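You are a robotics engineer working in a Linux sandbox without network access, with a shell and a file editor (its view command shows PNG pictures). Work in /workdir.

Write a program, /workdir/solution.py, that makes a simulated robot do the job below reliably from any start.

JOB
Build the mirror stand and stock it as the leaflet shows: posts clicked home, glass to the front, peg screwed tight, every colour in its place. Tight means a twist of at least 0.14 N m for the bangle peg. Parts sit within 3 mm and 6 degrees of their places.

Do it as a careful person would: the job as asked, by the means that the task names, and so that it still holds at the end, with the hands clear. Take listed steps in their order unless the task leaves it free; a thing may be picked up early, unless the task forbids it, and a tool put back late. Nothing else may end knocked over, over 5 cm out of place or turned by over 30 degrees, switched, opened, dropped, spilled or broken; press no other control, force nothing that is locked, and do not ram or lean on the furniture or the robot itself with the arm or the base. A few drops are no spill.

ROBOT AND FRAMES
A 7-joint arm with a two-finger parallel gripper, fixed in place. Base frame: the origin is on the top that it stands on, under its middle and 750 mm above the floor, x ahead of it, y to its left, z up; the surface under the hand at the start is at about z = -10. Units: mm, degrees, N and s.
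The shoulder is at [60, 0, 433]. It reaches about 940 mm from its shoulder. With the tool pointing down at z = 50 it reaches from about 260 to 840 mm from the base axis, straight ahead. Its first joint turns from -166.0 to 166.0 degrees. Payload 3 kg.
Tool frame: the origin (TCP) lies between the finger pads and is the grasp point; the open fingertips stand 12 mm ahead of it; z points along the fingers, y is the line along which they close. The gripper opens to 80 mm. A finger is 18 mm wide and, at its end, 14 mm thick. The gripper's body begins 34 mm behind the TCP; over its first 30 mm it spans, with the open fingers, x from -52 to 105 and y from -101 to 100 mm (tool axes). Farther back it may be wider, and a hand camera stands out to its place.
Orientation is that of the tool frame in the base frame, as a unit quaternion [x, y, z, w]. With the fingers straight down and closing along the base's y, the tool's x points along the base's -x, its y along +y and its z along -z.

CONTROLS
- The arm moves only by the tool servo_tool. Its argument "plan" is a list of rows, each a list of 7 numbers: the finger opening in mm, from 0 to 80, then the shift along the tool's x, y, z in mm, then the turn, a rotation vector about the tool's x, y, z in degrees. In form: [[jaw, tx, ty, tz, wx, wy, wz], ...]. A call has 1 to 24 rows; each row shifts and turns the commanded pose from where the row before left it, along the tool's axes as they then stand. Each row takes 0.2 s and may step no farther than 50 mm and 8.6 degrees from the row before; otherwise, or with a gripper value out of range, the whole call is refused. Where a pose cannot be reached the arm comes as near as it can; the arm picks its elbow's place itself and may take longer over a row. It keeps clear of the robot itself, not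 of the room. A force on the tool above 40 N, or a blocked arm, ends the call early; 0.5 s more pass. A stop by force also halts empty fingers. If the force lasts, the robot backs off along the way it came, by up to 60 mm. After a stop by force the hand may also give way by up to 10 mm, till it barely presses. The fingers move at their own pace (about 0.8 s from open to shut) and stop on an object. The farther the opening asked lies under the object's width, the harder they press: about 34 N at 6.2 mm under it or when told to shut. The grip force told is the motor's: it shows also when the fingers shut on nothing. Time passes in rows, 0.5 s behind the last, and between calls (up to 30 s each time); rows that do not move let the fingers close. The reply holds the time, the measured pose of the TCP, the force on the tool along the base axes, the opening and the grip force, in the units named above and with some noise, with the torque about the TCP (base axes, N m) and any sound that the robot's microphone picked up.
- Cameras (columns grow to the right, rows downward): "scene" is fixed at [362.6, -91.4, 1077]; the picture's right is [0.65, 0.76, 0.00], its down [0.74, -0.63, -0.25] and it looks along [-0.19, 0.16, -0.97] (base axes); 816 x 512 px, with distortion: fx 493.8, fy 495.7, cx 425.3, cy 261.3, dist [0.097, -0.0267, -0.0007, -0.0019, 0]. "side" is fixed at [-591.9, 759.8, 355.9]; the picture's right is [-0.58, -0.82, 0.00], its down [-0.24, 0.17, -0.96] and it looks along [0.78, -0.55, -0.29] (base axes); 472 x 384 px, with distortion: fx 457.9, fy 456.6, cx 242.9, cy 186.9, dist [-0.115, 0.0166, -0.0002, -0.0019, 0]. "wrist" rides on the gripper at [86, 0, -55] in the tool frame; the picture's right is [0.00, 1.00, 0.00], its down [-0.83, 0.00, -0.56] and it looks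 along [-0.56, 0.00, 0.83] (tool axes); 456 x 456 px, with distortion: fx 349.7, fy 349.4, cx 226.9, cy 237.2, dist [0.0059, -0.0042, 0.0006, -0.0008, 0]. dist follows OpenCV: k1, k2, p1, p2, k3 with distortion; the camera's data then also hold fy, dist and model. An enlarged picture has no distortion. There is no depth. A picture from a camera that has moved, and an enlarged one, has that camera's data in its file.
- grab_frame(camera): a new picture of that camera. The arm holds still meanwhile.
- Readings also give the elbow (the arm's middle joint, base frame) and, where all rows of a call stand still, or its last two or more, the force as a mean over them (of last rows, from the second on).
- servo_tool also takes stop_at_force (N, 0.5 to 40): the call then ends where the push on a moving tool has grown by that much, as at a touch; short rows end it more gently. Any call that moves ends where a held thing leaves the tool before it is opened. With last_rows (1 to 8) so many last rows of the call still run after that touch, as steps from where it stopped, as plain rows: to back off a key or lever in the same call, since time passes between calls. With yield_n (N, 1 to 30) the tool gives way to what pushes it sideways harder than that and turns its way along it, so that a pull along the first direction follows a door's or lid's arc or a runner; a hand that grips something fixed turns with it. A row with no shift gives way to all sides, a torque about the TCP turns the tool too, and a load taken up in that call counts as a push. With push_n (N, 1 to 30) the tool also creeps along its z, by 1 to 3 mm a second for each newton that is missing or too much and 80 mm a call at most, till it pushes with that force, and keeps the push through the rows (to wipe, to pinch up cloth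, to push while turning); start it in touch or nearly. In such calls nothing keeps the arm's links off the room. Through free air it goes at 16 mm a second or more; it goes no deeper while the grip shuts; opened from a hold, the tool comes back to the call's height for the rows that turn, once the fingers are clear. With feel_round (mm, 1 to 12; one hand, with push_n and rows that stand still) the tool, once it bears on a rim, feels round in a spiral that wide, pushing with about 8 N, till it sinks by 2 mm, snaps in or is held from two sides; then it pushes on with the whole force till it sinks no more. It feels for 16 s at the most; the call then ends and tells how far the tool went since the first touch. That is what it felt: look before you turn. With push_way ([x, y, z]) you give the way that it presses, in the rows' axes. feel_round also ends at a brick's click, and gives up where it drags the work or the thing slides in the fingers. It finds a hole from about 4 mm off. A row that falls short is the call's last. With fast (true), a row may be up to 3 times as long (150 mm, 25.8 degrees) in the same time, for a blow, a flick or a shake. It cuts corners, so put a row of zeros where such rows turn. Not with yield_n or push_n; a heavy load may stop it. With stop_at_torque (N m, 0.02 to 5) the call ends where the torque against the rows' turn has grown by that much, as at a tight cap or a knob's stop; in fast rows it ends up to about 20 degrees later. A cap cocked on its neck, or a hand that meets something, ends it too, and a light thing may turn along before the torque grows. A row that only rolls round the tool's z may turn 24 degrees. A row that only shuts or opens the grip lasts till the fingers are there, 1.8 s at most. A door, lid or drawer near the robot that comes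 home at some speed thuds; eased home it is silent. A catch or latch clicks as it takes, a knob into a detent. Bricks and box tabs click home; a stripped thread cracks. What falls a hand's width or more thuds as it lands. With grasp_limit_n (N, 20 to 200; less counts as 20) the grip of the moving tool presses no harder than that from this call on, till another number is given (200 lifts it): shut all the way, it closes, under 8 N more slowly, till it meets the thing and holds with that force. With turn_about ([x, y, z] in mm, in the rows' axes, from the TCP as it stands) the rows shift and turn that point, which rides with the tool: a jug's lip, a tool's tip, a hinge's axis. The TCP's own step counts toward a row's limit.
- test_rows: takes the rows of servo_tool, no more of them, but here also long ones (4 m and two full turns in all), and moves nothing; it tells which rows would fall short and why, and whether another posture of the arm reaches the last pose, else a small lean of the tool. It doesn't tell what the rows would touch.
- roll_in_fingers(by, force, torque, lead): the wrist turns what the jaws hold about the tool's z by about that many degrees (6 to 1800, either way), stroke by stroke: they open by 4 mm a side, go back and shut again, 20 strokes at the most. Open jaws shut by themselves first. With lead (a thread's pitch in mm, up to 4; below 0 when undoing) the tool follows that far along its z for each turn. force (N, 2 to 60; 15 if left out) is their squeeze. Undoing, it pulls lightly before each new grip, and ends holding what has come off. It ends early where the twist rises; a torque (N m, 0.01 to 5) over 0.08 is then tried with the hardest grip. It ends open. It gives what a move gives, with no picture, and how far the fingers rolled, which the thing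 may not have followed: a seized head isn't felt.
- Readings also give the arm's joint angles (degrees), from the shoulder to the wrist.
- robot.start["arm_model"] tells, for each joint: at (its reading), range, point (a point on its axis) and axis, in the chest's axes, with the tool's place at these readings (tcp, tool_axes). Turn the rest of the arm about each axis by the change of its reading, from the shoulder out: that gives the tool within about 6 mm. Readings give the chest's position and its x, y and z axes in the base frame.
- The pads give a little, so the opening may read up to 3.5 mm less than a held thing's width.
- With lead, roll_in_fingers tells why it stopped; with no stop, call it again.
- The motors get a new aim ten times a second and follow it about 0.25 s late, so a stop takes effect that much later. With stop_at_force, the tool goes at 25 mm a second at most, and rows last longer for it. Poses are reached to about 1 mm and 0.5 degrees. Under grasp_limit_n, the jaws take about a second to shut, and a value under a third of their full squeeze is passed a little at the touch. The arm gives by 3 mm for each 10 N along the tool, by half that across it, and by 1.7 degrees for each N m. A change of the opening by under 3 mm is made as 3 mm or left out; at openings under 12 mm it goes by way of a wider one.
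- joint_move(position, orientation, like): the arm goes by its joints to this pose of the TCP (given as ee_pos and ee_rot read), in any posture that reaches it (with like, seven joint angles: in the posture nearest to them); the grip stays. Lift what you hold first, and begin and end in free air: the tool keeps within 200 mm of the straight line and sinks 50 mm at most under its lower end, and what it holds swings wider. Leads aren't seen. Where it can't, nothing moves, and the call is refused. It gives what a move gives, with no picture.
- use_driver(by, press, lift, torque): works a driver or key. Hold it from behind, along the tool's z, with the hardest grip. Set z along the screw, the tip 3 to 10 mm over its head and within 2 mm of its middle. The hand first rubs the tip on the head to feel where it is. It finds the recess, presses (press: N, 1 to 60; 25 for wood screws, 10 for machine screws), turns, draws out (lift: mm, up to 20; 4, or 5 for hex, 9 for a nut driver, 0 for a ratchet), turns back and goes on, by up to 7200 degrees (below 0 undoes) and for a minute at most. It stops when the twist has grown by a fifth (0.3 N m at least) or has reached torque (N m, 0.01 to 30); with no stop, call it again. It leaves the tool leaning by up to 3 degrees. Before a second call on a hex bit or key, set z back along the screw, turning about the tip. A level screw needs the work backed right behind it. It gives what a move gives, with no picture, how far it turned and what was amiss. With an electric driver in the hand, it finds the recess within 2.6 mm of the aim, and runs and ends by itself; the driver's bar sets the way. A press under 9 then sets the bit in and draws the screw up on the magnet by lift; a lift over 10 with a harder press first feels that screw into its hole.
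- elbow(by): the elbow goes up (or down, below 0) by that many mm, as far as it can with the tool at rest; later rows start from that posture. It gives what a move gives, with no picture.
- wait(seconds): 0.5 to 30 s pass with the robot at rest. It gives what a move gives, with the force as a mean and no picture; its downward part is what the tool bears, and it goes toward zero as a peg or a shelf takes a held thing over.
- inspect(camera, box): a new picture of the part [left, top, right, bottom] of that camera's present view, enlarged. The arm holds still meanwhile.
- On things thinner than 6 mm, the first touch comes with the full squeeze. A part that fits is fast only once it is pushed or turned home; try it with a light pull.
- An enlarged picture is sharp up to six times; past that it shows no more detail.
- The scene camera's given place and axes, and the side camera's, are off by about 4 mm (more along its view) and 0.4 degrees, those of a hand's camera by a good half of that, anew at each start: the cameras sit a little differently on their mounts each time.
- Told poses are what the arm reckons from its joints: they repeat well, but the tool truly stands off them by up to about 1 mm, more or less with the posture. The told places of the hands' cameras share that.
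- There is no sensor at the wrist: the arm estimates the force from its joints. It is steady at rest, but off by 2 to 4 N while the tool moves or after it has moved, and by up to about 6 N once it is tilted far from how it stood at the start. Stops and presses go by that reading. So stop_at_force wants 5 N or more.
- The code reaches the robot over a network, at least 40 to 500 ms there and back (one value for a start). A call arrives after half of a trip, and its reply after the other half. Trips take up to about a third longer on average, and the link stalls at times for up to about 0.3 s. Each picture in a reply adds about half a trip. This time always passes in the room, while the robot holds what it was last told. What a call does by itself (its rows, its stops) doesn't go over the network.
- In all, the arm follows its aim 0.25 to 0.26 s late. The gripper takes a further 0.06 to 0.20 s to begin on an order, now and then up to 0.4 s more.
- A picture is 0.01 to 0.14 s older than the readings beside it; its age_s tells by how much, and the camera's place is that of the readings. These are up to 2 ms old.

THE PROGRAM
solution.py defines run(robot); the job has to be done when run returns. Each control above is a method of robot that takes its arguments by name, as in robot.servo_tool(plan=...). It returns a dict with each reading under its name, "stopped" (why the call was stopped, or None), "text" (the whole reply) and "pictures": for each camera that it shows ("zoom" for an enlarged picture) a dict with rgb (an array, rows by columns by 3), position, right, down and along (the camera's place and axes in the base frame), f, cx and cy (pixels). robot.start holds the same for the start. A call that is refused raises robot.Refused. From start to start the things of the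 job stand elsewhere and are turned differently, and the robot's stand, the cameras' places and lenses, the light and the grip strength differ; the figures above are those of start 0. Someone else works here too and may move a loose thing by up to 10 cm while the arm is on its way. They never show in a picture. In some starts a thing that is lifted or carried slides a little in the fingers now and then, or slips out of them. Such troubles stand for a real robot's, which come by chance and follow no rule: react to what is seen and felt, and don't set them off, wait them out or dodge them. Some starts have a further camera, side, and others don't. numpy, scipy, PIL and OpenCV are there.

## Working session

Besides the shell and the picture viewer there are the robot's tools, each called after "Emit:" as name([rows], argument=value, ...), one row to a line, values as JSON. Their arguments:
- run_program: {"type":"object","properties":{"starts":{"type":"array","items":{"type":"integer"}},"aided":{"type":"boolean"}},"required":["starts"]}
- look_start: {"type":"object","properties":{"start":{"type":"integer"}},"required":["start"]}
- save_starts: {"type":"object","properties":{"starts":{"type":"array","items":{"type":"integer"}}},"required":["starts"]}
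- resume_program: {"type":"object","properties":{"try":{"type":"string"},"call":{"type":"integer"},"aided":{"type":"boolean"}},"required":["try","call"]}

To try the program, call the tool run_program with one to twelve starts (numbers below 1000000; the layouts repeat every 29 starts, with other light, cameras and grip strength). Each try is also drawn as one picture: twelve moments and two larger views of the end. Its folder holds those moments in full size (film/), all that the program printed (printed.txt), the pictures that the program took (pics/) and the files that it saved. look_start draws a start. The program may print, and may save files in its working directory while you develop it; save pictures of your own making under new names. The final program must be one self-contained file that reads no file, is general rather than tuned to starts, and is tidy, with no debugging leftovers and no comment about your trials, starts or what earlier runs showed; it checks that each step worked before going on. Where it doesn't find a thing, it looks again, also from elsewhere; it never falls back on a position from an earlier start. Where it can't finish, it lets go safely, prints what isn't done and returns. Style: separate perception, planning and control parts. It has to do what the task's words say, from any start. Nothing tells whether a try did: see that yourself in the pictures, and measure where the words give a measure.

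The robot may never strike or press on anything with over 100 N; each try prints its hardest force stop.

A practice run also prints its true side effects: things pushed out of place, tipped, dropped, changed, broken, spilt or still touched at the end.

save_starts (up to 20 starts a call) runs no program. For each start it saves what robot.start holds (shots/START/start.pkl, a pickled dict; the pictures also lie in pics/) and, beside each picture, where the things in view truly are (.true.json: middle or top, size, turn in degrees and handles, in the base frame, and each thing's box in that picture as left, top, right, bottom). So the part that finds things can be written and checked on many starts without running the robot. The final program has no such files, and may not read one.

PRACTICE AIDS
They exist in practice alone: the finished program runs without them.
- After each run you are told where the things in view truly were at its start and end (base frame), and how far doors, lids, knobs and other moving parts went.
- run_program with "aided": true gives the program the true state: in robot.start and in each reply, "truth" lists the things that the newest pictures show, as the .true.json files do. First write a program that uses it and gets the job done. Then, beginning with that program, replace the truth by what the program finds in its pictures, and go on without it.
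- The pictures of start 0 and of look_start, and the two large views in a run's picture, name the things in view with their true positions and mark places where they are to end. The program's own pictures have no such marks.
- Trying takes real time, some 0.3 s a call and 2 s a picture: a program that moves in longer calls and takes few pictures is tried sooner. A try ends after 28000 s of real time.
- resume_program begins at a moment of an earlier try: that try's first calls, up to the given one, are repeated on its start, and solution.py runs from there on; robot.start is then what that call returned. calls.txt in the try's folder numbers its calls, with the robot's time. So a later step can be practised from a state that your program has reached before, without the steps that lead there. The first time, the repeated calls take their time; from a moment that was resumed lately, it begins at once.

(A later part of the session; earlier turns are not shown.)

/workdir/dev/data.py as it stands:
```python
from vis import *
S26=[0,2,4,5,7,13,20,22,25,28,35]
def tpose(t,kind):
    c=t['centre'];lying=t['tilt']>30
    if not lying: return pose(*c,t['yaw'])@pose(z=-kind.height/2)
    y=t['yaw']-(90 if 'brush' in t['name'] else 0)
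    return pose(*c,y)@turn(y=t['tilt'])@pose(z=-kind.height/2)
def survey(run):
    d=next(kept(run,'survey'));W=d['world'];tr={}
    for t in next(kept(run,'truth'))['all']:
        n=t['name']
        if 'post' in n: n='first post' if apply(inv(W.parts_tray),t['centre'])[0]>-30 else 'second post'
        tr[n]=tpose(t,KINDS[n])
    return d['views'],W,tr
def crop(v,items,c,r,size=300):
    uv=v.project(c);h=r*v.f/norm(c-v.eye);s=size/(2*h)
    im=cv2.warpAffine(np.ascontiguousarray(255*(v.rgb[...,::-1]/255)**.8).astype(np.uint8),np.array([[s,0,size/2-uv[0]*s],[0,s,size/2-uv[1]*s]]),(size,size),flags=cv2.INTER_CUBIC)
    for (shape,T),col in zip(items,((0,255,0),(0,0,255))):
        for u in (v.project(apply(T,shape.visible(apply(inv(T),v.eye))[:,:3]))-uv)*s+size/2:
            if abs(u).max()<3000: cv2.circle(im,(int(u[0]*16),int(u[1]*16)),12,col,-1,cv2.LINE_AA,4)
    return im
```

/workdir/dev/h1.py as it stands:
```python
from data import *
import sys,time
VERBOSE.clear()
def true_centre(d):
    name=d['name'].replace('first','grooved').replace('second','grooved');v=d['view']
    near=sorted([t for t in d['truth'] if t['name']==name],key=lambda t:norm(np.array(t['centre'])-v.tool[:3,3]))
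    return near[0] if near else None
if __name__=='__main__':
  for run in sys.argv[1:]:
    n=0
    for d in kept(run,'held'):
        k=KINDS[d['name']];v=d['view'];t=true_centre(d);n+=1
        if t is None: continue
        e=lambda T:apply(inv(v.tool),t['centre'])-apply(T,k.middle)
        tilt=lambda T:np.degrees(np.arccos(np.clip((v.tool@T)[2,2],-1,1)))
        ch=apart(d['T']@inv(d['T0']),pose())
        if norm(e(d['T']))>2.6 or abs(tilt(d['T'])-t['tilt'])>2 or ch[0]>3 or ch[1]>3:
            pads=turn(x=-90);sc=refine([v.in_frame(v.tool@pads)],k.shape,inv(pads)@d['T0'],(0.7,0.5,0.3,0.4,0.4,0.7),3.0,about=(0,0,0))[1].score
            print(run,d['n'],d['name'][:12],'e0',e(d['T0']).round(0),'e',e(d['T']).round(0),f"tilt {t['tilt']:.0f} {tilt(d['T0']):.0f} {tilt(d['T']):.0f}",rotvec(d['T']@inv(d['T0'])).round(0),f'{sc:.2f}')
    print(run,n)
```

View /tmp/b.png

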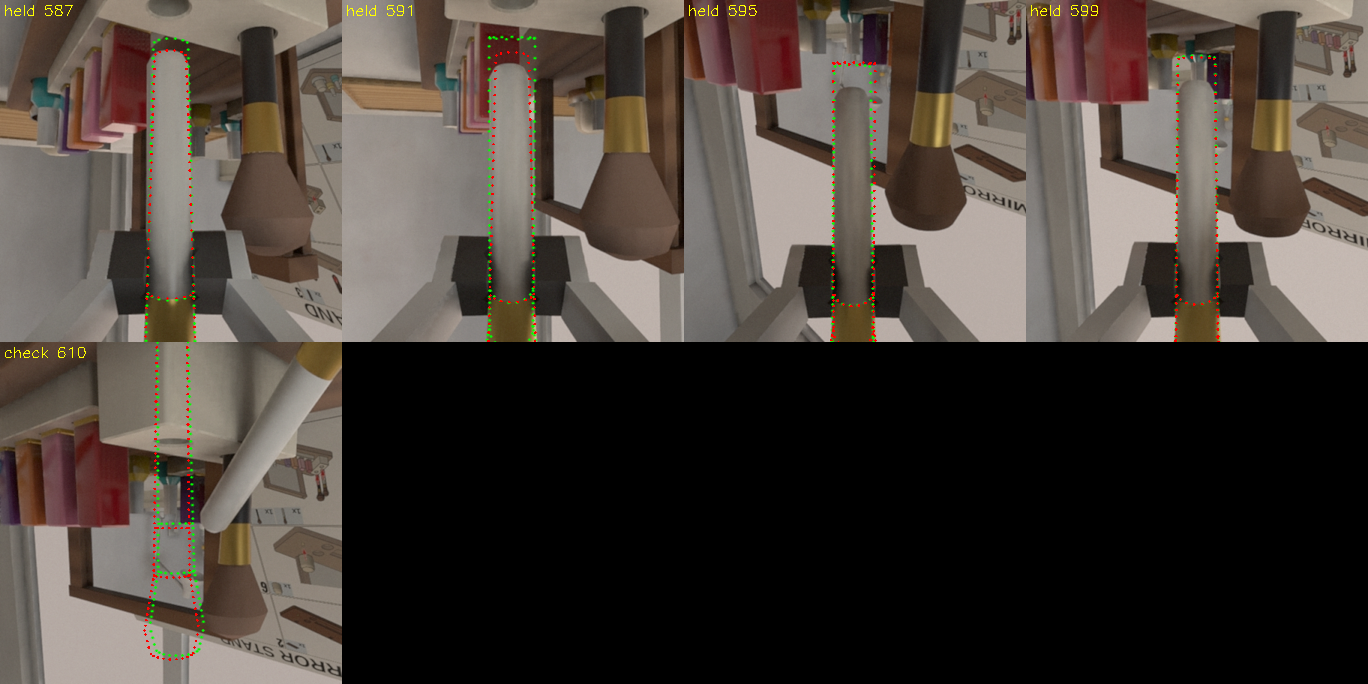

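View /tmp/a.png

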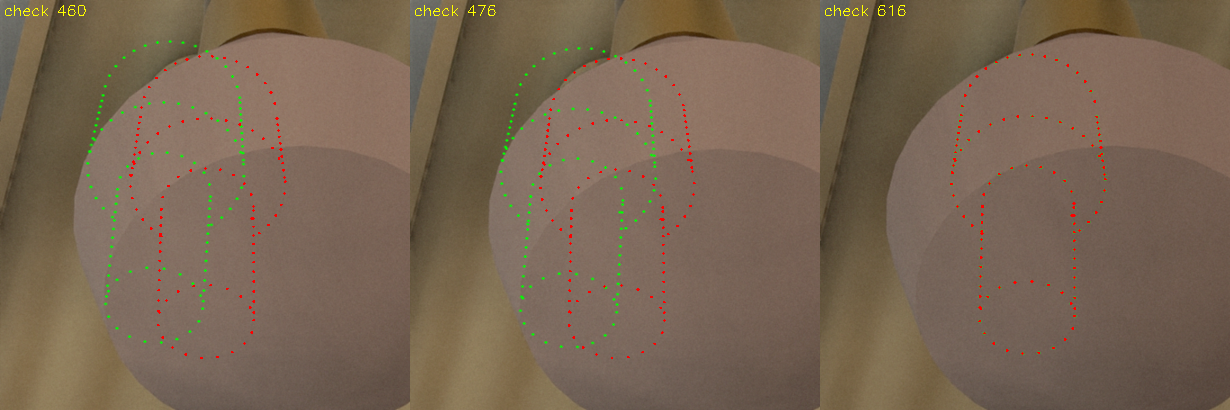

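```bash
cd /workdir/dev && sed -n '/^class Fit/,$p' parts/30_view.py | sed '/^class Calibration/,/^def fit_board/d'; sed -n 150,168p parts/20_kit.py; sed -n 236,266p parts/20_kit.py; cat h3.py
```

```text
class Fit:
    """Adjusts the numbers x till the shapes' edges lie on the pictures' edges.

    scene(x) lists (view, shape, the shape's pose in that camera); spread is how
    far each number is expected to lie from zero, reach how far off an edge may be.
    """

    def __init__(self, scene, spread, reach=4.0, blinds=Boxes(), finest=0.4):
        spread = np.asarray(spread, float)
        self.x = np.zeros(len(spread))
        tolerance = reach / 2
        while True:
            self.traces = [Trace(*item, 2.5 * tolerance, blinds) for item in scene(self.x)]
            self._settle(scene, spread, tolerance)
            if tolerance <= finest:
                break
            tolerance = max(finest, tolerance * 0.6)
        trust = [t.match(m, finest)[1] for t, m in zip(self.traces, self._moved(scene, self.x))]
        self.trust, self.weight = np.concatenate(trust), np.concatenate([t.weight for t in self.traces])
        self.evidence = self.trust @ self.weight
        self.score = self.evidence / (self.weight.sum() + 1)

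    @property
    def strict_score(self):
        """A score that also wants edges in each direction and along the shape's whole length."""
        members = np.hstack([t.groups for t in self.traces])[:, None] == np.arange(3)[:, None]
        weakest = ((members @ (self.trust * self.weight) + 0.7) / (members @ self.weight + 1)).min(1)
        return np.mean([self.score, *np.minimum(weakest, self.score)])

    def _moved(self, scene, x):
        return [t.moved(item[2]) for t, item in zip(self.traces, scene(x))]

    def _settle(self, scene, spread, tolerance):
        scale = np.concatenate([t.scale for t in self.traces])
        length = np.concatenate([t.length for t in self.traces])
        noise = np.hypot(1.0, scale * tolerance)
        h = 0.01
        J = np.column_stack([np.concatenate(self._moved(scene, self.x + d)) / h for d in np.eye(len(spread)) * h])
        for _ in range(4):
            matches = [t.match(m, tolerance) for t, m in zip(self.traces, self._moved(scene, self.x))]
            way, trust = (np.concatenate(part) for part in zip(*matches))
            JW = J.T * (trust * length / noise ** 2)
            self.covariance = np.linalg.inv(JW @ J + np.diag(spread ** -2.0))
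            self.x = self.x + self.covariance @ (JW @ way - self.x / spread ** 2)


def refine(views, shape, T, spread, reach=3.0, blinds=Boxes(), finest=0.4, about=None):
    """The pose near T at which a shape fits the views, and that fit.

    spread gives the expected error along the base axes and about them, at a point or the shape's middle.
    """
    middle = pose(*(apply(T, shape.edges.points.mean(0)) if about is None else about))
    local, cameras = inv(middle) @ T, [inv(view.T) @ middle for view in views]

    def scene(x):
        moved = twist(x) @ local
        return [(view, shape, camera @ moved) for view, camera in zip(views, cameras)]

    fit = Fit(scene, np.maximum(spread, 1e-3), reach, blinds, finest)
    return middle @ twist(fit.x) @ local, fit


def disc_grid(radius, step):
    line = np.arange(-(radius // step), radius // step + 1) * step
    grid = np.array([(x, y, 0.0) for x in line for y in line])
    return grid[norm(grid) <= radius]


def colour_scores(views, shape, own, T, shifts=np.zeros((1, 3)), blinds=Boxes(), spots=None):
    """For each shift of a pose, the share of a shape's spots that show their colours."""
    spots = shape.spots if spots is None else spots
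    total, count = np.zeros(len(shifts)), np.zeros(len(shifts))
    for view in views if len(spots) else ():
        eye = apply(inv(T), view.eye)
        fronts = spots + (eye - spots) * shape.boxes.front(spots, eye)[:, None]
        names, fronts = shape.colours_at(fronts, own), apply(T, fronts)
        uv = view.pixels(apply(inv(view.T), fronts) + (shifts @ view.T[:3, :3])[:, None])
        shown = view.inside(uv) & ~(blinds + view.blinds).hide(fronts, view.eye)
        for name in set(names):
            total += (sample(view.likeness(name), uv[:, names == name]) * shown[:, names == name]).sum(1)
        count += shown.sum(1)
    return total / (count + 0.15 * len(spots)) if len(spots) else np.full(len(shifts), 0.8)


def edge_scores(views, shape, T, shifts, step, blinds=Boxes(), most=90):
    """For each shift of a pose, how well a shape's edges show to within half a step."""
    total, weight = np.zeros(len(shifts)), np.zeros(len(shifts))
    for view in views:
        rows = shape.visible(apply(inv(T), view.eye))
        rows = rows[np.linspace(0, len(rows) - 1, min(most, len(rows))).astype(int)]
        points = apply(T, rows[:, :3])
        shown = ~(blinds + view.blinds).hide(points, view.eye)
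        if not shown.any():
            continue
        scale = view.f / norm(points.mean(0) - view.eye)
        along = view.project(points + rows[:, 3:6] @ T[:3, :3].T) - view.project(points)
        direction = np.rint(np.arctan2(along[:, 1], along[:, 0]) * 8 / np.pi + 4).astype(int) % 8
        length = norm(along) / max(norm(along).sum(), 1e-6)
        uv = view.pixels(apply(inv(view.T), points) + (shifts @ view.T[:3, :3])[:, None])
        counts = view.inside(uv) * shown * length
        u, v = np.moveaxis(np.clip(uv + 0.5, 0, view.size - 1).astype(int), 2, 0)
        total += (view.edge_map(min(0.5 * step * scale, 20))[direction, v, u] * counts).sum(1) / 255
        weight += counts.sum(1)
    return total / (weight + 0.15)


def sweep(views, shape, poses, shifts, step, blinds=Boxes(), most=90):
    """Each of the poses shifted to where a shape's edges show best, the best of them first."""
    scores = np.array([edge_scores(views, shape, T, shifts, step, blinds, most) for T in poses])
    return [shifted(poses[k], shifts[scores[k].argmax()]) for k in np.argsort(-scores.max(1), kind="stable")]


def spun(T, angles, about=(0, 0, 0)):
    """The pose turned about the upright through one of its points, by each angle."""
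    pivot = pose(*apply(T, about))
    return [pivot @ pose(yaw=a) @ inv(pivot) @ T for a in angles]


def level_reach(shape, T):
    """How far a shape reaches sideways from its heart."""
    return norm((shape.edges.points - shape.heart) @ T[:2, :3].T).max()


def best_fit(views, shape, guesses, spread, reach, blinds=Boxes(), finest=0.4):
    """The best score and pose that any of the guesses can be refined to."""
    fits = [refine(views, shape, T, spread, reach, blinds, finest) for T in guesses]
    return max(((fit.score, T) for T, fit in fits), key=first)


    """The board's pose and how well it shows there; it is light and may have slid on the table."""
    shape = world.assembly()
    best, fit = refine(views, shape, world.board, (0.8, 0.8, 0, 0, 0, 0.2), 2.5, blinds, about=about)
    score, step = fit.score, 2 + radius / 30
    guesses = spun(world.board, np.arange(-angle, angle + 0.1, step / 2.5))
    for guess in sweep(views, shape, guesses, disc_grid(radius, step), step, blinds, 200)[:3]:
        slid_to, fit = refine(views, shape, guess, (3, 3, 0, 0, 0, 1), 1.5 * step, blinds, about=about)
        if fit.score > score + 0.06:
            best, score = slid_to, fit.score - 0.05
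    return best, score
def bangle_shape():
    edges = Edges.circle(27, 16, step=2.5) + Edges.circle(30, 16, n2=(1, 0), step=2.5).rounded(1.4)
    boxes = Boxes([pose(yaw=a) @ pose(28, 0, 8) for a in range(0, 360, 30)], [(2, 8, 8)] * 12)
    return Shape(edges, boxes)


def brush_shape(head):
    profile = [(5.1, 0), (6.6, 71), (7, 89), (head - 0.2, 111), (0.8 * head, 120.3)]
    drums = [(6.7, 0, 91), ((7 + head) / 2, 91, 102), (head - 1, 102, 117), (0.8 * head, 117, 122)]
    shape = Shape.turned(profile, drums, 2.5, soft=(3,)).painted((0, 0, 109), {71: OWN, 89: "gold", np.inf: "bristle"})
    shape.spots[1::2] = np.outer(4 + np.arange(len(shape.spots) // 2) * 25 % 64, UP)
    return shape


def peg_shape():
    shape = Shape.turned([(20, 0), (20, 40), (17, 48), (10, 52)], [(20, 0, 47), (14, 47, 52)], soft=(1, 2, 3))
    shape.edges += Edges.circle(5, 0, (0, -1), (0, -1), 2)
    return shape.painted((0, 0, 26), CREAM)



class Grasp:
    """A way to hold a thing: the tool's pose in the thing's frame, the width there and a cost."""

    def __init__(self, T, width, cost=0.0):
        self.T, self.width, self.cost, self.family = T, width, cost, None
        self.lean = angle_between(T[:3, 2], -UP)


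def grasps(points, yaws, leans, width, roll=0, depth=PAD_MIDDLE):
    """Grasps with the hand at each yaw and leaning either way, at points (toward the camera, across, height, cost)."""
    return [Grasp(pose(yaw=yaw) @ pose(-p[0], *p[1:3]) @ turn(x=roll) @ DOWN @ turn(y=lean) @ pose(z=-depth),
                  width, p[3] + abs(lean) / 30)
            for p in points for yaw in yaws for lean in {s * a for a in leans for s in (1, -1)}]


def by_ends(length, yaws):
    """Grasps on both ends of a thing that lies."""
    return sum((grasps([(0, 0, length / 2, 3)], yaws, (0,), length, roll) for roll in (-90, 90)), [])


def by_bristles(width):
    """Grasps on a brush's head, also askew."""
    askew = sum((grasps([(0, 0, 112, 4)], ALL_ROUND, (90,), width - 1, roll, 6) for roll in (-30, -15, 15, 30)), [])
    return grasps([(0, 0, 111, 0)], ALL_ROUND, (0, 60), width) + grasps([(0, 0, 111, 0)], ALL_ROUND, (90,), width, 0, 6) + askew


class Kind:
    """A sort of loose part.  Its frame lies in the middle of its foot as it stands in place.

from h1 import *
R=[d for d in pickle.load(open('/tmp/held.pkl','rb')) if d['first']][int(sys.argv[1])::2]
t0=time.time();low=[]
for d in R:
    d=unplain(d);v=d['view'];k=KINDS[d['name']];t=true_centre(d)
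    if t is None or t['tilt']>170: continue
    T,sc=fit_in_hand(v,k,d['T0'])
    e=lambda T:apply(inv(v.tool),t['centre'])-apply(T,k.middle)
    tilt=lambda T:np.degrees(np.arccos(np.clip((v.tool@T)[2,2],-1,1)))
    if norm(e(T))>2.3 or abs(tilt(T)-t['tilt'])>1.8 or norm(e(d['T0']))>3 or abs(tilt(d['T0'])-t['tilt'])>2:
        print(d['run'],d['n'],d['name'][:9],'e0',e(d['T0']).round().astype(int),'e',e(T).round().astype(int),f"tilt {t['tilt']:.0f} {tilt(d['T0']):.0f} {tilt(T):.0f}",rotvec(T@inv(d['T0'])).round().astype(int),f'{sc:.2f}')
print((time.time()-t0)/len(R))
```

```bash
cd /workdir/dev && sed -n '/^def fit_in_hand/,/^def fit_board/p' parts/30_view.py; grep -n "^def \|^class " parts/30_view.py; sed -n '/^def fit_closely/,/^def /p' parts/30_view.py | head -40; sed -n '/^class Trace/,/^class Fit/p' parts/30_view.py; cat h1.py; sed -n '/def turned/,/def painted/p' parts/1*.py parts/20*.py
```

```text
def fit_in_hand(view, kind, held):
    """A held part's pose in the tool's frame and how well it shows there.

    Its weight may have drawn it down between the pads or swung it round; only if neither fits
    is it taken to have been pushed aside, or to have cocked.
    """
    pads = turn(x=-90)  # the frame in which the pads are level
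    views, shape = [view.in_frame(view.tool @ pads)], kind.shape
    T = inv(pads) @ held
    sags = np.outer(np.arange(0, 26, 2.5), unit((view.tool @ pads)[2, :3] * (-1, -1, 0)))

    def swung(most, step, shifts, cock=0):
        turns = itertools.product(np.arange(-cock, cock + 1, step), np.arange(-most, most + 1, step))
        return sweep(views, shape, [turn(x=a) @ pose(yaw=b) @ T for a, b in turns], shifts, step)[:3]

    def guesses():
        firm, loose = (0.7, 0.6, 0.3, 0.4, 0.4, 0.7), (2, 2, 0.3, 0.4, 0.4, 2)
        yield 0.0, firm, [T]
        yield 0.03, firm, shifted([T] * (len(sags) - 1), sags[1:])
        yield 0.05, (0.7, 0.6, 0.3, 0.4, 0.4, 2), swung(24, 2, sags)
        if score < 0.6:
            yield 0.1, loose, swung(24, 1.5, disc_grid(15, 1.5)) + swung(60, 3, disc_grid(39, 3))
        if score < 0.6 and kind.round:
            yield 0.1, (2, 2, 0.3, 2, 0.4, 2), swung(8, 2, disc_grid(6, 2), 20)

    best, score, evidence = T, 0.0, 0.0
    for doubt, spread, poses in guesses():
        for guess in poses:
            found, fit = refine(views, shape, guess, spread, 3.0, about=(0, 0, 0))
            if fit.score - doubt > score and fit.evidence > evidence:
                best, score, evidence = found, fit.score - doubt, evidence or 0.7 * fit.evidence
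    return pads @ best, score


def fit_closely(view, part, blinds, seat=None):
    """A part's pose in a close view, or None if it does not show.

    A part that stands free may be off sideways, and one in a seat may sit too high.
    """
    shape = part.kind.shape
    if seat is None:
        yaws = np.arange(-5, 6) * 70 / max(level_reach(shape, part.T), 28)
        guesses = sweep([view], shape, spun(part.T, yaws, shape.heart), disc_grid(6, 1.2), 1.2, blinds)[:4]
        spread = (1.5, 1.5, 0.3, 0.2, 0.2, 2)
    else:
        guesses = [raised(part.T, dz) for dz in np.arange(3, min(seat.entry, 30) + 1, 3)]
        spread = (0.4, 0.4, 1.5, 1, 1, 1.5)
    fits = [refine([view], shape, T, spread, 3.0, blinds, 0.35, part.T[:3, 3]) for T in [part.T] + guesses]
    T, fit = max(fits, key=lambda item: item[1].score - apart(item[0], part.T)[0] / 100)
    colour = colour_scores([view], shape, part.colour, T, blinds=blinds)[0]
    log('check', part.name, fit.score, colour, T[:3, 3] - part.T[:3, 3], rotvec(T @ inv(part.T)))
    keep('check', view=view, name=part.name, T=T, T0=part.T, blinds=blinds)
    return T if fit.score > (0.52 if seat is None else 0.64) - 0.1 * ramp(colour, 0.1, 0.5) else None


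def fit_board(views, world, blinds, about, radius=15.0, angle=3.0):
6:def log_colour(rgb):
12:class View:
110:def sample(image, uv):
119:class Trace:
171:class Fit:
217:def refine(views, shape, T, spread, reach=3.0, blinds=Boxes(), finest=0.4, about=None):
233:def disc_grid(radius, step):
239:def colour_scores(views, shape, own, T, shifts=np.zeros((1, 3)), blinds=Boxes(), spots=None):
255:def edge_scores(views, shape, T, shifts, step, blinds=Boxes(), most=90):
277:def sweep(views, shape, poses, shifts, step, blinds=Boxes(), most=90):
283:def spun(T, angles, about=(0, 0, 0)):
289:def level_reach(shape, T):
294:def best_fit(views, shape, guesses, spread, reach, blinds=Boxes(), finest=0.4):
300:class Calibration:
317:def calibrate(board_views, finger_views, rough):
352:def fit_in_hand(view, kind, held):
386:def fit_closely(view, part, blinds, seat=None):
407:def fit_board(views, world, blinds, about, radius=15.0, angle=3.0):
def fit_closely(view, part, blinds, seat=None):
    """A part's pose in a close view, or None if it does not show.

    A part that stands free may be off sideways, and one in a seat may sit too high.
    """
    shape = part.kind.shape
    if seat is None:
        yaws = np.arange(-5, 6) * 70 / max(level_reach(shape, part.T), 28)
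        guesses = sweep([view], shape, spun(part.T, yaws, shape.heart), disc_grid(6, 1.2), 1.2, blinds)[:4]
        spread = (1.5, 1.5, 0.3, 0.2, 0.2, 2)
    else:
        guesses = [raised(part.T, dz) for dz in np.arange(3, min(seat.entry, 30) + 1, 3)]
        spread = (0.4, 0.4, 1.5, 1, 1, 1.5)
    fits = [refine([view], shape, T, spread, 3.0, blinds, 0.35, part.T[:3, 3]) for T in [part.T] + guesses]
    T, fit = max(fits, key=lambda item: item[1].score - apart(item[0], part.T)[0] / 100)
    colour = colour_scores([view], shape, part.colour, T, blinds=blinds)[0]
    log('check', part.name, fit.score, colour, T[:3, 3] - part.T[:3, 3], rotvec(T @ inv(part.T)))
    keep('check', view=view, name=part.name, T=T, T0=part.T, blinds=blinds)
    return T if fit.score > (0.52 if seat is None else 0.64) - 0.1 * ramp(colour, 0.1, 0.5) else None


def fit_board(views, world, blinds, about, radius=15.0, angle=3.0):
class Trace:
    """The picture edges that lie near a shape's visible edges in one view."""

    STEPS = 41
    CLEAR = 0.03  # step in log brightness per pixel that makes a clear edge

    def __init__(self, view, shape, in_camera, reach, blinds):
        self.view = view
        rows = shape.visible(inv(in_camera)[:3, 3])
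        p = apply(in_camera, rows[:, :3])
        keep = view.inside(view.pixels(p)) & (p[:, 2] > 20)
        keep[keep] = ~(blinds + view.blinds).hide(apply(view.T, p[keep]), view.eye)
        rows, p = rows[keep], p[keep]
        self.points, self.uv = rows[:, :3], view.pixels(p)
        thirds = 2.99 * (self.points - shape.edges.points.min(0)) / np.ptp(shape.edges.points, axis=0).max()
        self.groups = np.array([abs(rows[:, 3:6]).argmax(1), thirds[:, np.ptp(shape.edges.points, axis=0).argmax()]], int)
        self.scale = view.f / p[:, 2]
        tangent = view.pixels(p + rows[:, 3:6] @ in_camera[:3, :3].T) - self.uv
        self.length = np.minimum(norm(tangent) / self.scale, 1)
        tangent = unit(tangent)
        self.normal = tangent[:, ::-1] * (1, -1)
        self.weight = self.length / np.sqrt(1 + (tangent @ tangent.T) ** 8 @ self.length / 6)  # rare directions count more
        self.offset = self.strength = np.zeros((0, 1))
        if len(p):
            self._find_edges(tangent, np.maximum(reach * self.scale, 4.0))

    def _find_edges(self, tangent, reach):
        offset = reach[:, None] * np.linspace(-1, 1, self.STEPS)
        spacing = offset[:, 1:2] - offset[:, :1]
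        half = np.maximum(0.7, spacing / 2)[..., None] * self.normal[:, None]
        line = self.uv[:, None] + offset[..., None] * self.normal[:, None]
        line = line + np.array([-1.5, 0, 1.5])[:, None, None, None] * tangent[:, None]
        step = norm((sample(self.view.log, line + half) - sample(self.view.log, line - half)).mean(0)) / 1.4
        left, mid, right = step[:, :-2], step[:, 1:-1], step[:, 2:]
        peak = (mid >= left) & (mid > right)
        shift = np.clip(0.5 * (right - left) / np.maximum(2 * mid - left - right, 1e-9), -0.5, 0.5)
        self.offset = offset[:, 1:-1] + shift * spacing
        self.strength = np.where(peak, mid, 0)

    def moved(self, in_camera):
        """How far each sample moves across its edge, in pixels, for another pose."""
        return ((self.view.pixels(apply(in_camera, self.points)) - self.uv) * self.normal).sum(1)

    def match(self, moved, tolerance):
        """For each sample the way to its likeliest edge, in pixels, and the trust in that edge."""
        way = self.offset - moved[:, None]
        near = np.exp(-0.5 * (way / np.maximum(tolerance * self.scale, 1.0)[:, None]) ** 2)
        best = np.arange(len(way)), (np.minimum(self.strength, 8 * self.CLEAR) ** 0.7 * near).argmax(1)
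        strength = self.strength[best]
        return way[best], near[best] * strength ** 2 / (strength ** 2 + self.CLEAR ** 2)


class Fit:
from data import *
import sys,time
VERBOSE.clear()
def true_centre(d):
    name=d['name'].replace('first','grooved').replace('second','grooved');v=d['view']
    near=sorted([t for t in d['truth'] if t['name']==name],key=lambda t:norm(np.array(t['centre'])-v.tool[:3,3]))
    return near[0] if near else None
if __name__=='__main__':
  for run in sys.argv[1:]:
    n=0
    for d in kept(run,'held'):
        k=KINDS[d['name']];v=d['view'];t=true_centre(d);n+=1
        if t is None: continue
        e=lambda T:apply(inv(v.tool),t['centre'])-apply(T,k.middle)
        tilt=lambda T:np.degrees(np.arccos(np.clip((v.tool@T)[2,2],-1,1)))
        ch=apart(d['T']@inv(d['T0']),pose())
        if norm(e(d['T']))>2.6 or abs(tilt(d['T'])-t['tilt'])>2 or ch[0]>3 or ch[1]>3:
            pads=turn(x=-90);sc=refine([v.in_frame(v.tool@pads)],k.shape,inv(pads)@d['T0'],(0.7,0.5,0.3,0.4,0.4,0.7),3.0,about=(0,0,0))[1].score
            print(run,d['n'],d['name'][:12],'e0',e(d['T0']).round(0),'e',e(d['T']).round(0),f"tilt {t['tilt']:.0f} {tilt(d['T0']):.0f} {tilt(d['T']):.0f}",rotvec(d['T']@inv(d['T0'])).round(0),f'{sc:.2f}')
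    print(run,n)
    def turned(cls, profile, drums, step=3.0, soft=()):
        boxes = sum((Boxes.drum(*drum) for drum in drums), Boxes())
        return cls(Edges.lathe(profile, step, soft), boxes, profile)


# The board's frame lies in the middle of its top: x to the right, y to the back.
BOARD_HALF, BOARD_THICKNESS = (170, 75), 21.0
MORTISES = ((-88, 55), (88, 55))
STUD = (125, -25)
STUD_HEIGHT, STUD_COLLAR, STUD_PITCH, STUD_TURNS = 13.0, 1.5, 1.15, 3
HOLDER_POCKET = (-135, -22)
RACK_POCKET = (-32, -35)
WELLS = {"teal nail polish": (62, -48), "yellow nail polish": (62, 0)}
POCKET_DEPTH = 11.0
SOCKETS = {"red lipstick": -49.5, "pink lipstick": -16.5, "orange lipstick": 16.5, "purple lipstick": 49.5}
SOCKET_DEPTH = 24.0
BRUSH_HOLES = {"black powder brush": 20, "white blusher brush": -20}
BRUSH_HOLE_DEPTH = 41.0
TENON, POST_TOP, PIN_TOP = 12.0, 138.0, 148.0
CHAMFER = 0.7

# A tray's frame lies in the middle of its floor, turned about like the board's.
TRAY_HALF = (115, 135)
TRAY_FLOOR, TRAY_RIM = 6.0, 4.0
POST_STANDS = ((0, -5), (-60, -5))
MIRROR_STAND = (0, 95)
RAIL_STAND = (0, -90, 8)
BRUSH_STANDS = {"black powder brush": (-75, 90), "white blusher brush": (-20, 90)}
POST_STAND_HEIGHT, MIRROR_STAND_HEIGHT, BRUSH_STAND_HEIGHT = 24.0, 32.0, 32.0

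# The leaflet's frame lies in the middle of its lower edge, z up along the sheet.
LEAFLET_PLACE = pose(0, 160, -BOARD_THICKNESS) @ turn(x=-30)  # about, in the board's frame
LEAFLET_SIZE = (420, 302)
LEAFLET_PANEL = (57, 194.5, 18.4, 78.4)  # the brown picture of the board from above


def board_shape():
    edges = Edges.rectangle(170, 75, 0, trim=14, step=6)
    holes = Edges.rectangle(68.3, 18.35, 0, hole=True).at(pose(*RACK_POCKET))
    holes += Edges.rectangle(18.35, 40.3, 0, hole=True).at(pose(*HOLDER_POCKET))
    for xy in MORTISES:
        holes += Edges.rectangle(6.15, 9.15, 0, hole=True, step=1.5).at(pose(*xy))
    for xy in WELLS.values():
        holes += Edges.circle(14.3, 0, step=2.5).at(pose(*xy))
    (x, y), z = RACK_POCKET, (-BOARD_THICKNESS, 0)
    boxes = Boxes.spans((-170, 170, y + 18.3, 75, *z), (-170, 170, -75, y - 18.3, *z), (-170, x - 68.3, -75, 75, *z),
                        (x + 68.3, 170, -75, 75, *z), (-170, 170, -75, 75, -BOARD_THICKNESS, -POCKET_DEPTH))
    return Shape(edges + holes.at(pose(z=-CHAMFER)), boxes + Boxes.drum(4, 0, STUD_HEIGHT, *STUD))


def tray_shape(fittings):
    x, y = TRAY_HALF
    edges = Edges.rectangle(x, y, TRAY_RIM, trim=14, step=6) + Edges.rectangle(x, y, -TRAY_FLOOR, -UP, trim=14, step=6)
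    spans = [(-x, x, -y, y, -TRAY_FLOOR, 0)]
    for s in (-1, 1):
        spans += [(s * x, s * (x - 4.5), -y + 4, y - 4, 0, TRAY_RIM), (-x + 4, x - 4, s * y, s * (y - 4.5), 0, TRAY_RIM)]
    spans += [(cx - hx, cx + hx, cy - hy, cy + hy, 0, h) for cx, cy, hx, hy, h in fittings]
    spots = [(a * (x - 4), b * (y - 4), 0) for a in np.linspace(-1, 1, 7) for b in np.linspace(-1, 1, 7)]
    return Shape(edges.outline(), Boxes.spans(*spans)).painted((0, 0, 0), {np.inf: "bamboo"}, spots=spots)


def leaflet_shape():
    w, h = LEAFLET_SIZE[0] / 2, LEAFLET_SIZE[1]
    front, edges = (0, -1, 0), Edges()
    for (x0, x1, z0, z1), step in (((-w, w, 5, h), 30), (LEAFLET_PANEL, 4)):
        corners = [(x0, 0, z0), (x1, 0, z0), (x1, 0, z1), (x0, 0, z1), (x0, 0, z0)]
        edges = sum((Edges.line(a, b, front, front, step, trim=5) for a, b in zip(corners, corners[1:])), edges)
    spots = [(x, 0, z) for x in range(62, 191, 16) for z in (22, 62, 72, 108)]
    shape = Shape(edges, Boxes.spans((-w, w, 0, 6, 0, h), (-w + 30, w - 30, 0, 130, 0, h - 60)))
    return shape.painted((126, 0, 65), {80: "walnut", np.inf: "white"}, spots=spots)


def post_shape():
    edges = Edges.lathe([(3.35, POST_TOP - 2), (3.35, PIN_TOP - 3.5), (2.05, PIN_TOP - 0.2)], 1.5, soft=(1,))
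    edges += Edges.block(6, 9, 0, TENON - 1).rounded(0.8)
    boxes = Boxes.spans((-5.5, 5.5, -8.5, 8.5, 0, POST_TOP - 2), (-3.5, 3.5, -3.5, 3.5, POST_TOP - 4, PIN_TOP))
    for s in (-1, 1):
        edges += Edges.block(10.8, 3.7, TENON - 0.6, POST_TOP - 1.3, 2.5).rounded(1.7).at(pose(y=s * 7.25))
        boxes += Boxes.spans((-11, 11, s * 3.4, s * 11, TENON, POST_TOP))
    return Shape(edges, boxes).painted((0, 0, 74), {POST_TOP + 0.5: "walnut", np.inf: "gold"})


def block_shape(hx, hy, h, rounding, step, extra=Edges()):
    return Shape(Edges.block(hx, hy, 0, h, step).rounded(rounding) + extra, Boxes.spans((-hx, hx, -hy, hy, 0, h)))


def copies(edges, places):
    return sum((edges.at(pose(*xy)) for xy in places), Edges())


def rack_shape():
    sockets = copies(Edges.rectangle(9.8, 9.8, 28 - CHAMFER, hole=True), [(x, 0) for x in SOCKETS.values()])
    shape = block_shape(68, 18, 28, 1.5, 4, sockets)
    walls = [(x - 6.7, x + 6.7) for x in (-33, 0, 33)] + [(-68, -59.3), (59.3, 68)]
    shape.boxes = Boxes.spans((-68, 68, 9.8, 18, 0, 28), (-68, 68, -18, -9.8, 0, 28), *[(*x, -18, 18, 0, 28) for x in walls])
    return shape.painted((0, 0, 24), CREAM)


def bangle_shape():
    edges = Edges.circle(27, 16, step=2.5) + Edges.circle(30, 16, n2=(1, 0), step=2.5).rounded(1.4)
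    boxes = Boxes([pose(yaw=a) @ pose(28, 0, 8) for a in range(0, 360, 30)], [(2, 8, 8)] * 12)
    return Shape(edges, boxes)


def brush_shape(head):
    profile = [(5.1, 0), (6.6, 71), (7, 89), (head - 0.2, 111), (0.8 * head, 120.3)]
    drums = [(6.7, 0, 91), ((7 + head) / 2, 91, 102), (head - 1, 102, 117), (0.8 * head, 117, 122)]
    shape = Shape.turned(profile, drums, 2.5, soft=(3,)).painted((0, 0, 109), {71: OWN, 89: "gold", np.inf: "bristle"})
    shape.spots[1::2] = np.outer(4 + np.arange(len(shape.spots) // 2) * 25 % 64, UP)
    return shape


def peg_shape():
    shape = Shape.turned([(20, 0), (20, 40), (17, 48), (10, 52)], [(20, 0, 47), (14, 47, 52)], soft=(1, 2, 3))
    shape.edges += Edges.circle(5, 0, (0, -1), (0, -1), 2)
    return shape.painted((0, 0, 26), CREAM)


def holder_shape():
< truncated lines 289-357 >
...he thing's frame, the width there and a cost."""

    def __init__(self, T, width, cost=0.0):
        self.T, self.width, self.cost, self.family = T, width, cost, None
        self.lean = angle_between(T[:3, 2], -UP)


def grasps(points, yaws, leans, width, roll=0, depth=PAD_MIDDLE):
    """Grasps with the hand at each yaw and leaning either way, at points (toward the camera, across, height, cost)."""
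    return [Grasp(pose(yaw=yaw) @ pose(-p[0], *p[1:3]) @ turn(x=roll) @ DOWN @ turn(y=lean) @ pose(z=-depth),
                  width, p[3] + abs(lean) / 30)
            for p in points for yaw in yaws for lean in {s * a for a in leans for s in (1, -1)}]


def by_ends(length, yaws):
    """Grasps on both ends of a thing that lies."""
    return sum((grasps([(0, 0, length / 2, 3)], yaws, (0,), length, roll) for roll in (-90, 90)), [])


def by_bristles(width):
    """Grasps on a brush's head, also askew."""
    askew = sum((grasps([(0, 0, 112, 4)], ALL_ROUND, (90,), width - 1, roll, 6) for roll in (-30, -15, 15, 30)), [])
    return grasps([(0, 0, 111, 0)], ALL_ROUND, (0, 60), width) + grasps([(0, 0, 111, 0)], ALL_ROUND, (90,), width, 0, 6) + askew


class Kind:
    """A sort of loose part.  Its frame lies in the middle of its foot as it stands in place.

    It looks the same after a turn by symmetry (0: round), comes to rest in one of the attitudes
    on a level top, and sits as deep as stand in its holder on the tray.
    """

    def __init__(self, shape, height, symmetry, attitudes, ways_to_hold, stand=0.0):
        self.shape, self.height, self.stand = shape, height, stand
        self.attitudes = [raised(A, -shape.edges.at(A).points[:, 2].min(initial=0)) for A in attitudes]
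        clear = box_clearance(PALM, [grasp.T for grasp in ways_to_hold], shape.boxes) > 1.5
        self.grasps = list(itertools.compress(ways_to_hold, clear))
        self.round = symmetry == 0
        self.turns = range(0, 360, symmetry or 15)
        self.middle = np.array([0, 0, height / 2])
        spins = np.array([pose(yaw=a) for a in self.turns])
        for grasp in self.grasps:  # grasps that the symmetry makes alike share a family
            grasp.family = min(T.tobytes() for T in np.rint(100 * spins @ grasp.T + 0.01).astype(int))

    def aligned(self, T, like):
        """Of the poses that look the same as T, the one nearest to another."""
        D = inv(T) @ like
        yaw = np.degrees(np.arctan2(D[1, 0] - D[0, 1], D[0, 0] + D[1, 1]))
        return T @ pose(yaw=yaw if self.round else yaw - wrap(yaw, self.turns.step))

    def misfit(self, T, wanted):
        """How far a part's middle is from where it is wanted, and by what angle it is off."""
        middle = pose(*self.middle)
        return apart(T @ middle, self.aligned(wanted, T) @ middle)


UPRIGHT, ON_SIDE, ON_BACK = pose(), turn(y=90), turn(x=90)
HALVES, CROSSWISE, QUARTERS, ALL_ROUND = (0, 180), (90, 270), (0, 90, 180, 270), range(0, 360, 15)
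LEANS, FLAT = (0, 7, 14, 22, 30, 40, 50), (70, 90, 110, 130)

POST = Kind(post_shape(), PIN_TOP, 180, (ON_SIDE, ON_BACK, UPRIGHT), grasps([(0, 0, 122, 0)], HALVES, LEANS, 22)
            + grasps([(0, 0, 122, 3)], CROSSWISE, LEANS, 22)
            + grasps([(0, 0, z, 8 - z / 30) for z in np.linspace(17, 133, 7)], QUARTERS, (26, 35, 50, *FLAT, 145, 154), 22, 0, 6.5),
            POST_STAND_HEIGHT)
MIRROR = Kind(mirror_shape(), 124, 360, (),
              grasps([(x, 0, z, abs(x - 15) / 10 + (z - 102) / 30) for x in (0, -15, 15, 30) for z in (102, 113)],
                     HALVES, (0, 10, 20, 25, 30, 35), 6), MIRROR_STAND_HEIGHT)
RAIL = Kind(rail_shape(), 12, 180, (UPRIGHT, ON_BACK),
            grasps([(x, 0, z, abs(x - 25) / 15 + (z - 6) / 10) for x in (0, -25, 25, -70, 70) for z in (6, 10.5)],
                   HALVES, LEANS + (56,), 22))
PEG = Kind(peg_shape(), 52, 0, (UPRIGHT, ON_SIDE), grasps([(0, 0, 30, 0)], ALL_ROUND, (0, 35, 40, 45, 50), 39)
           + grasps([(0, 0, 24, -2)], ALL_ROUND, FLAT, 39) + by_ends(52, ALL_ROUND))
HOLDER = Kind(holder_shape(), 45, 180, (UPRIGHT, ON_SIDE, ON_BACK),
              grasps([(x, 0, z, abs(x) / 15 + (z - 28) / 12) for x in (0, -15, 15, -30, 30) for z in (28, 36, 44)],
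                     CROSSWISE, LEANS + (60,), 36))
RACK = Kind(rack_shape(), 28, 180, (UPRIGHT, ON_BACK),
            grasps([(x, 0, z, abs(x) / 20 + (z - 22) / 10) for x in (0, -20, 20, -40, 40, -58, 58) for z in (22, 28)],
                   HALVES, LEANS, 36)
            + [grasp for x, wall in ((0, 13.4), (-33, 13.4), (33, 13.4), (-63.65, 8.7), (63.65, 8.7))
               for z, leans in ((22, (0,)), (28, (0, 5)), (30.5, (0, 8, 14)))
               for grasp in grasps([(0, x, z, abs(x) / 20 + (z - 22) / 3)], CROSSWISE, leans, wall)])
LIPSTICK = Kind(lipstick_shape(), 72, 90, (UPRIGHT, ON_SIDE),
                grasps([(0, 0, 50, 0), (0, 0, 62, 0.8), (0, 0, 68, 1.4)], QUARTERS, LEANS, 19) + by_ends(72, QUARTERS)
                + grasps([(0, 0, z, 6 - z / 20) for z in (10, 28, 46, 64)], QUARTERS, (35, 50) + FLAT, 19, depth=7))
POLISH = Kind(polish_shape(), 66, 0, (UPRIGHT, ON_SIDE),
              grasps([(0, 0, 52, 0), (0, 0, 57, 0.4)], ALL_ROUND, (0, 45), 14)
              + grasps([(0, 0, 57, 2.4)], ALL_ROUND, (11, 20, 32, 70, 90), 14)
              + grasps([(0, 0, 19, 6)], ALL_ROUND, (45, 90, 130), 28) + by_ends(66, ALL_ROUND))
BANGLE = Kind(bangle_shape(), 16, 0, (UPRIGHT,),
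              grasps([(0, 0, 12, 0), (0, 0, 15, 0.4), (0, 0, 20, 3)], ALL_ROUND, (0, 15, 30, 45), 60))
BY_HANDLE = (grasps([(0, 0, z, abs(z - 75) / 30) for z in (80, 65, 50)], ALL_ROUND, (45,), 13)
             + grasps([(0, 0, z, abs(z - 75) / 30 - 2) for z in range(45, 81, 7)], ALL_ROUND, (90,), 13)
             + grasps([(0, 0, 70, 0.2)], ALL_ROUND, (110, 130), 13)
             + [grasp for lean in (90, 110, 130)  # the thin end lies so low that only the fingertips get at it
                for grasp in grasps([(0, 0, z, -z / 30) for z in (10, 20, 35)], ALL_ROUND, (lean,), 11, depth=lean / 10 - 2)])
POWDER_BRUSH = Kind(brush_shape(16), 123, 0, (turn(y=84.5), UPRIGHT), by_bristles(30) + BY_HANDLE, BRUSH_STAND_HEIGHT)
BLUSHER_BRUSH = Kind(brush_shape(11), 123, 0, (turn(y=87), UPRIGHT), by_bristles(20) + BY_HANDLE, BRUSH_STAND_HEIGHT)

for way in MIRROR.grasps:  # the camera should see past the mirror's end, down to its lower corner
    way.cost += 4 * (abs((way.T @ CAMERA)[0, 3]) < 90)
for way in POST.grasps + LIPSTICK.grasps + POLISH.grasps + POWDER_BRUSH.grasps + BLUSHER_BRUSH.grasps:
    way.cost += 4 * ramp(norm((way.T @ CAMERA)[:2, 3]), 55, 20)  # and it should see slim things from their side

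KINDS = {"first post": POST, "second post": POST, "mirror": MIRROR, "top rail": RAIL, "bangle peg": PEG,
         "brush holder": HOLDER, "lipstick rack": RACK, **dict.fromkeys(SOCKETS, LIPSTICK),
         **dict.fromkeys(WELLS, POLISH), "bangle": BANGLE,
         "black powder brush": POWDER_BRUSH, "white blusher brush": BLUSHER_BRUSH}


class Seat:
    """A place for a part: its pose there, how far above it starts to enter, and how far it may be left to sink."""

    def __init__(self, T, entry=0.0, sink=0.0, press=8.0, threaded=False):
        self.T, self.entry, self.sink, self.press, self.threaded = T, entry, sink, press, threaded
        self.final = False

    def on(self, board):
        seat = copy.copy(self)
        seat.T, seat.final = board @ self.T, True
        return seat


SEATS = {  # in the board's frame
    "first post": Seat(pose(*MORTISES[1], 0.5 - TENON), TENON, press=30),
    "second post": Seat(pose(*MORTISES[0], 0.5 - TENON), TENON, press=30),
    "mirror": Seat(pose(0, 55, 0.5), POST_TOP - TENON, press=12),
    "top rail": Seat(pose(0, 55, POST_TOP - TENON), PIN_TOP - POST_TOP, press=20),
    "bangle peg": Seat(pose(*STUD, STUD_COLLAR), STUD_HEIGHT - STUD_COLLAR, threaded=True),
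    "brush holder": Seat(pose(*HOLDER_POCKET, -POCKET_DEPTH), POCKET_DEPTH, 6),
    "lipstick rack": Seat(pose(*RACK_POCKET, -POCKET_DEPTH), POCKET_DEPTH, 9),
    **{name: Seat(pose(*RACK_POCKET) @ pose(x, 0, 28 - POCKET_DEPTH - SOCKET_DEPTH), SOCKET_DEPTH, 17)
       for name, x in SOCKETS.items()},
    **{name: Seat(pose(*xy, -POCKET_DEPTH), POCKET_DEPTH, 6) for name, xy in WELLS.items()},
    "bangle": Seat(pose(*STUD), 52, 12),
    **{name: Seat(pose(*HOLDER_POCKET) @ pose(0, y, 45 - POCKET_DEPTH - BRUSH_HOLE_DEPTH), BRUSH_HOLE_DEPTH, 26)
       for name, y in BRUSH_HOLES.items()}}
STEPS = (("first post", "second post"), ("mirror",), ("top rail",), ("bangle peg",), ("lipstick rack", "brush holder"),
         tuple(SOCKETS), ("yellow nail polish", "teal nail polish", "bangle"), tuple(BRUSH_HOLES))


class Part:
    def __init__(self, name):
        self.name, self.kind, self.colour = name, KINDS[name], name.split()[0]
        self.T = None  # where it is, if known and not in the hand
        self.last_place = None  # round where to look for it otherwise
        self.taken = self.placed = False
        self.missed_at = []  # places where a close look did not show it

    def credit(self, T):
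        """How far a sighting is to be believed."""
        return 0.75 ** sum(norm(apply(T, self.kind.middle) - place) < 25 for place in self.missed_at)

    def lose(self):
        self.last_place, self.T, self.placed = self.middle, None, False

    @property
    def middle(self):
        return apply(self.T, self.kind.middle)


class World:
    """Where everything is, as far as it has been seen."""

    def __init__(self):
        self.room = self.board = self.parts_tray = self.stock_tray = self.leaflet = None
        self.parts = {name: Part(name) for name in KINDS}
        self.mishaps = []  # tool poses at which something did not work

    @property
    def table(self):
        return self.board[2, 3] - BOARD_THICKNESS

    def seat(self, part):
        return SEATS[part.name].on(self.board)

    def depth_in_seat(self, part, T):
        """How far a part at T has entered its seat; 0 if it is elsewhere."""
        seat = self.seat(part)
        off = apply(inv(seat.T), T[:3, 3])
        return max(0.0, seat.entry - off[2]) * (norm(off[:2]) < 4.5 and part.kind.misfit(T, seat.T)[1] < 10)

    def stands(self, part):
        """The poses that a part would have in the stands on the trays."""
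        places = {POST: POST_STANDS, RAIL: [RAIL_STAND], MIRROR: [(*MIRROR_STAND, 0, yaw) for yaw in HALVES]}
        return ([self.parts_tray @ pose(*place) for place in places.get(part.kind, ())]
                + [self.stock_tray @ pose(*xy) for xy in BRUSH_STANDS.values() if part.name in BRUSH_STANDS])

    @property
    def tops(self):
        return (self.parts_tray, TRAY_HALF), (self.stock_tray, TRAY_HALF), (self.board, BOARD_HALF)

    def floor(self, points):
        """The height of the table, tray, board or fitted block under each point."""
        z = np.full(len(points), self.table)
        blocks = [p for p in self.parts.values() if p.placed and p.kind in (RACK, HOLDER)]
        for T, half in (*self.tops, *((raised(p.T, p.kind.height), p.kind.shape.edges.points[:, :2].max(0)) for p in blocks)):
            z[(abs(apply(inv(T), points)[:, :2]) < half).all(1)] = max(T[2, 3], self.table)
        return z

    def riders(self, T):
        """A thing's pose and, for a tray or the board, the poses of the parts on it."""
        return [T] + [part.T for top, half in self.tops if top is T for part in self.parts.values()
                      if part.T is not None and (abs(apply(inv(T), part.middle)[:2]) < half).all()]

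    def slide(self, T, motion):
        for rider in self.riders(T):
            rider[:] = motion @ rider

    @contextlib.contextmanager
    def supposing(self, T, motion):
        """The world as it would be with the thing at a pose slid along."""
        before = [(rider, rider.copy()) for rider in self.riders(T)]
        self.slide(T, motion)
        yield
        for rider, place in before:
            rider[:] = place

    @contextlib.contextmanager
    def without(self, poses):
        """The world as it would be with the things at some poses gone."""
        with contextlib.ExitStack() as stack:
            for T in poses:
                stack.enter_context(self.supposing(T, pose(z=-2000)))
            yield

    def mistrust(self, tool):
        """The cost of a tool pose for being like those that did not work."""
        return sum(4 * ramp(norm(np.divide(apart(tool, T), (60, 60))), 1, 0) for T in self.mishaps)

    def move_board(self, T):
        for part in self.parts.values():
            if part.placed:
                part.T = T @ inv(self.board) @ part.T
        self.board = T

    def over_table(self, points):
        """Which points lie within the spread of things that stand on the table."""
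        feet = [apply(T, np.array([(x, y, 0) for x in (-1, 1) for y in (-1, 1)]) * (*TRAY_HALF, 0))
                for T in (self.parts_tray, self.stock_tray, pose())]
        feet += [] if self.leaflet is None else [LEAFLET.boxes.at(self.leaflet).corners()[:8]]
        hull = cv2.convexHull(np.vstack(feet)[:, :2].astype(np.float32))
        return np.array([cv2.pointPolygonTest(hull, (float(x), float(y)), False) > 0 for x, y, _ in points])

    def fixtures(self):
        if self.board is None:
            return Boxes()
        if self.leaflet is None:
            leaflet = LEAFLET.boxes.grown((140, 35, 10)).at(self.board @ LEAFLET_PLACE)
        else:
            leaflet = LEAFLET.boxes.at(self.leaflet)
        return (ROOM.at(raised(self.room, self.table - self.room[2, 3])) + BOARD.boxes.at(self.board) + leaflet
                + PARTS_TRAY.boxes.at(self.parts_tray) + STOCK_TRAY.boxes.at(self.stock_tray))

    def assembly(self):
        """The shape of the board with what is fixed on it."""
        fixed = [(p.kind.shape, SEATS[p.name].T) for p in self.parts.values() if p.placed and p.kind in (POST, RACK, HOLDER)]
        return Shape(sum((shape.edges.at(T) for shape, T in fixed), BOARD.edges),
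                     sum((shape.boxes.at(T) for shape, T in fixed), BOARD.boxes))

    def loose_on_board(self):
        loose = [p for p in self.parts.values() if p.placed and p.kind not in (POST, RACK, HOLDER)]
        return sum((p.kind.shape.boxes.at(p.T) for p in loose), Boxes())

    def solids(self, *but):
        """The boxes of the parts whose places are known."""
        known = [p for p in self.parts.values() if p.T is not None and p not in but]
        return sum((p.kind.shape.boxes.at(p.T) for p in known), Boxes())

    def haunts(self):
        """The room that the parts outside the stands may take up once someone has moved them."""
        loose = [p for p in self.parts.values() if p.T is not None and not p.placed and not (p.kind.stand and p.T[2, 2] > 0.9)]
        corners = [p.kind.shape.boxes.at(p.T).corners() for p in loose]
        return Boxes.spans(*(np.column_stack([c.min(0), c.max(0)]) for c in corners)).grown((100, 100, 0))

    def obstacles(self, *but):
        return self.solids(*but) + self.fixtures()
```

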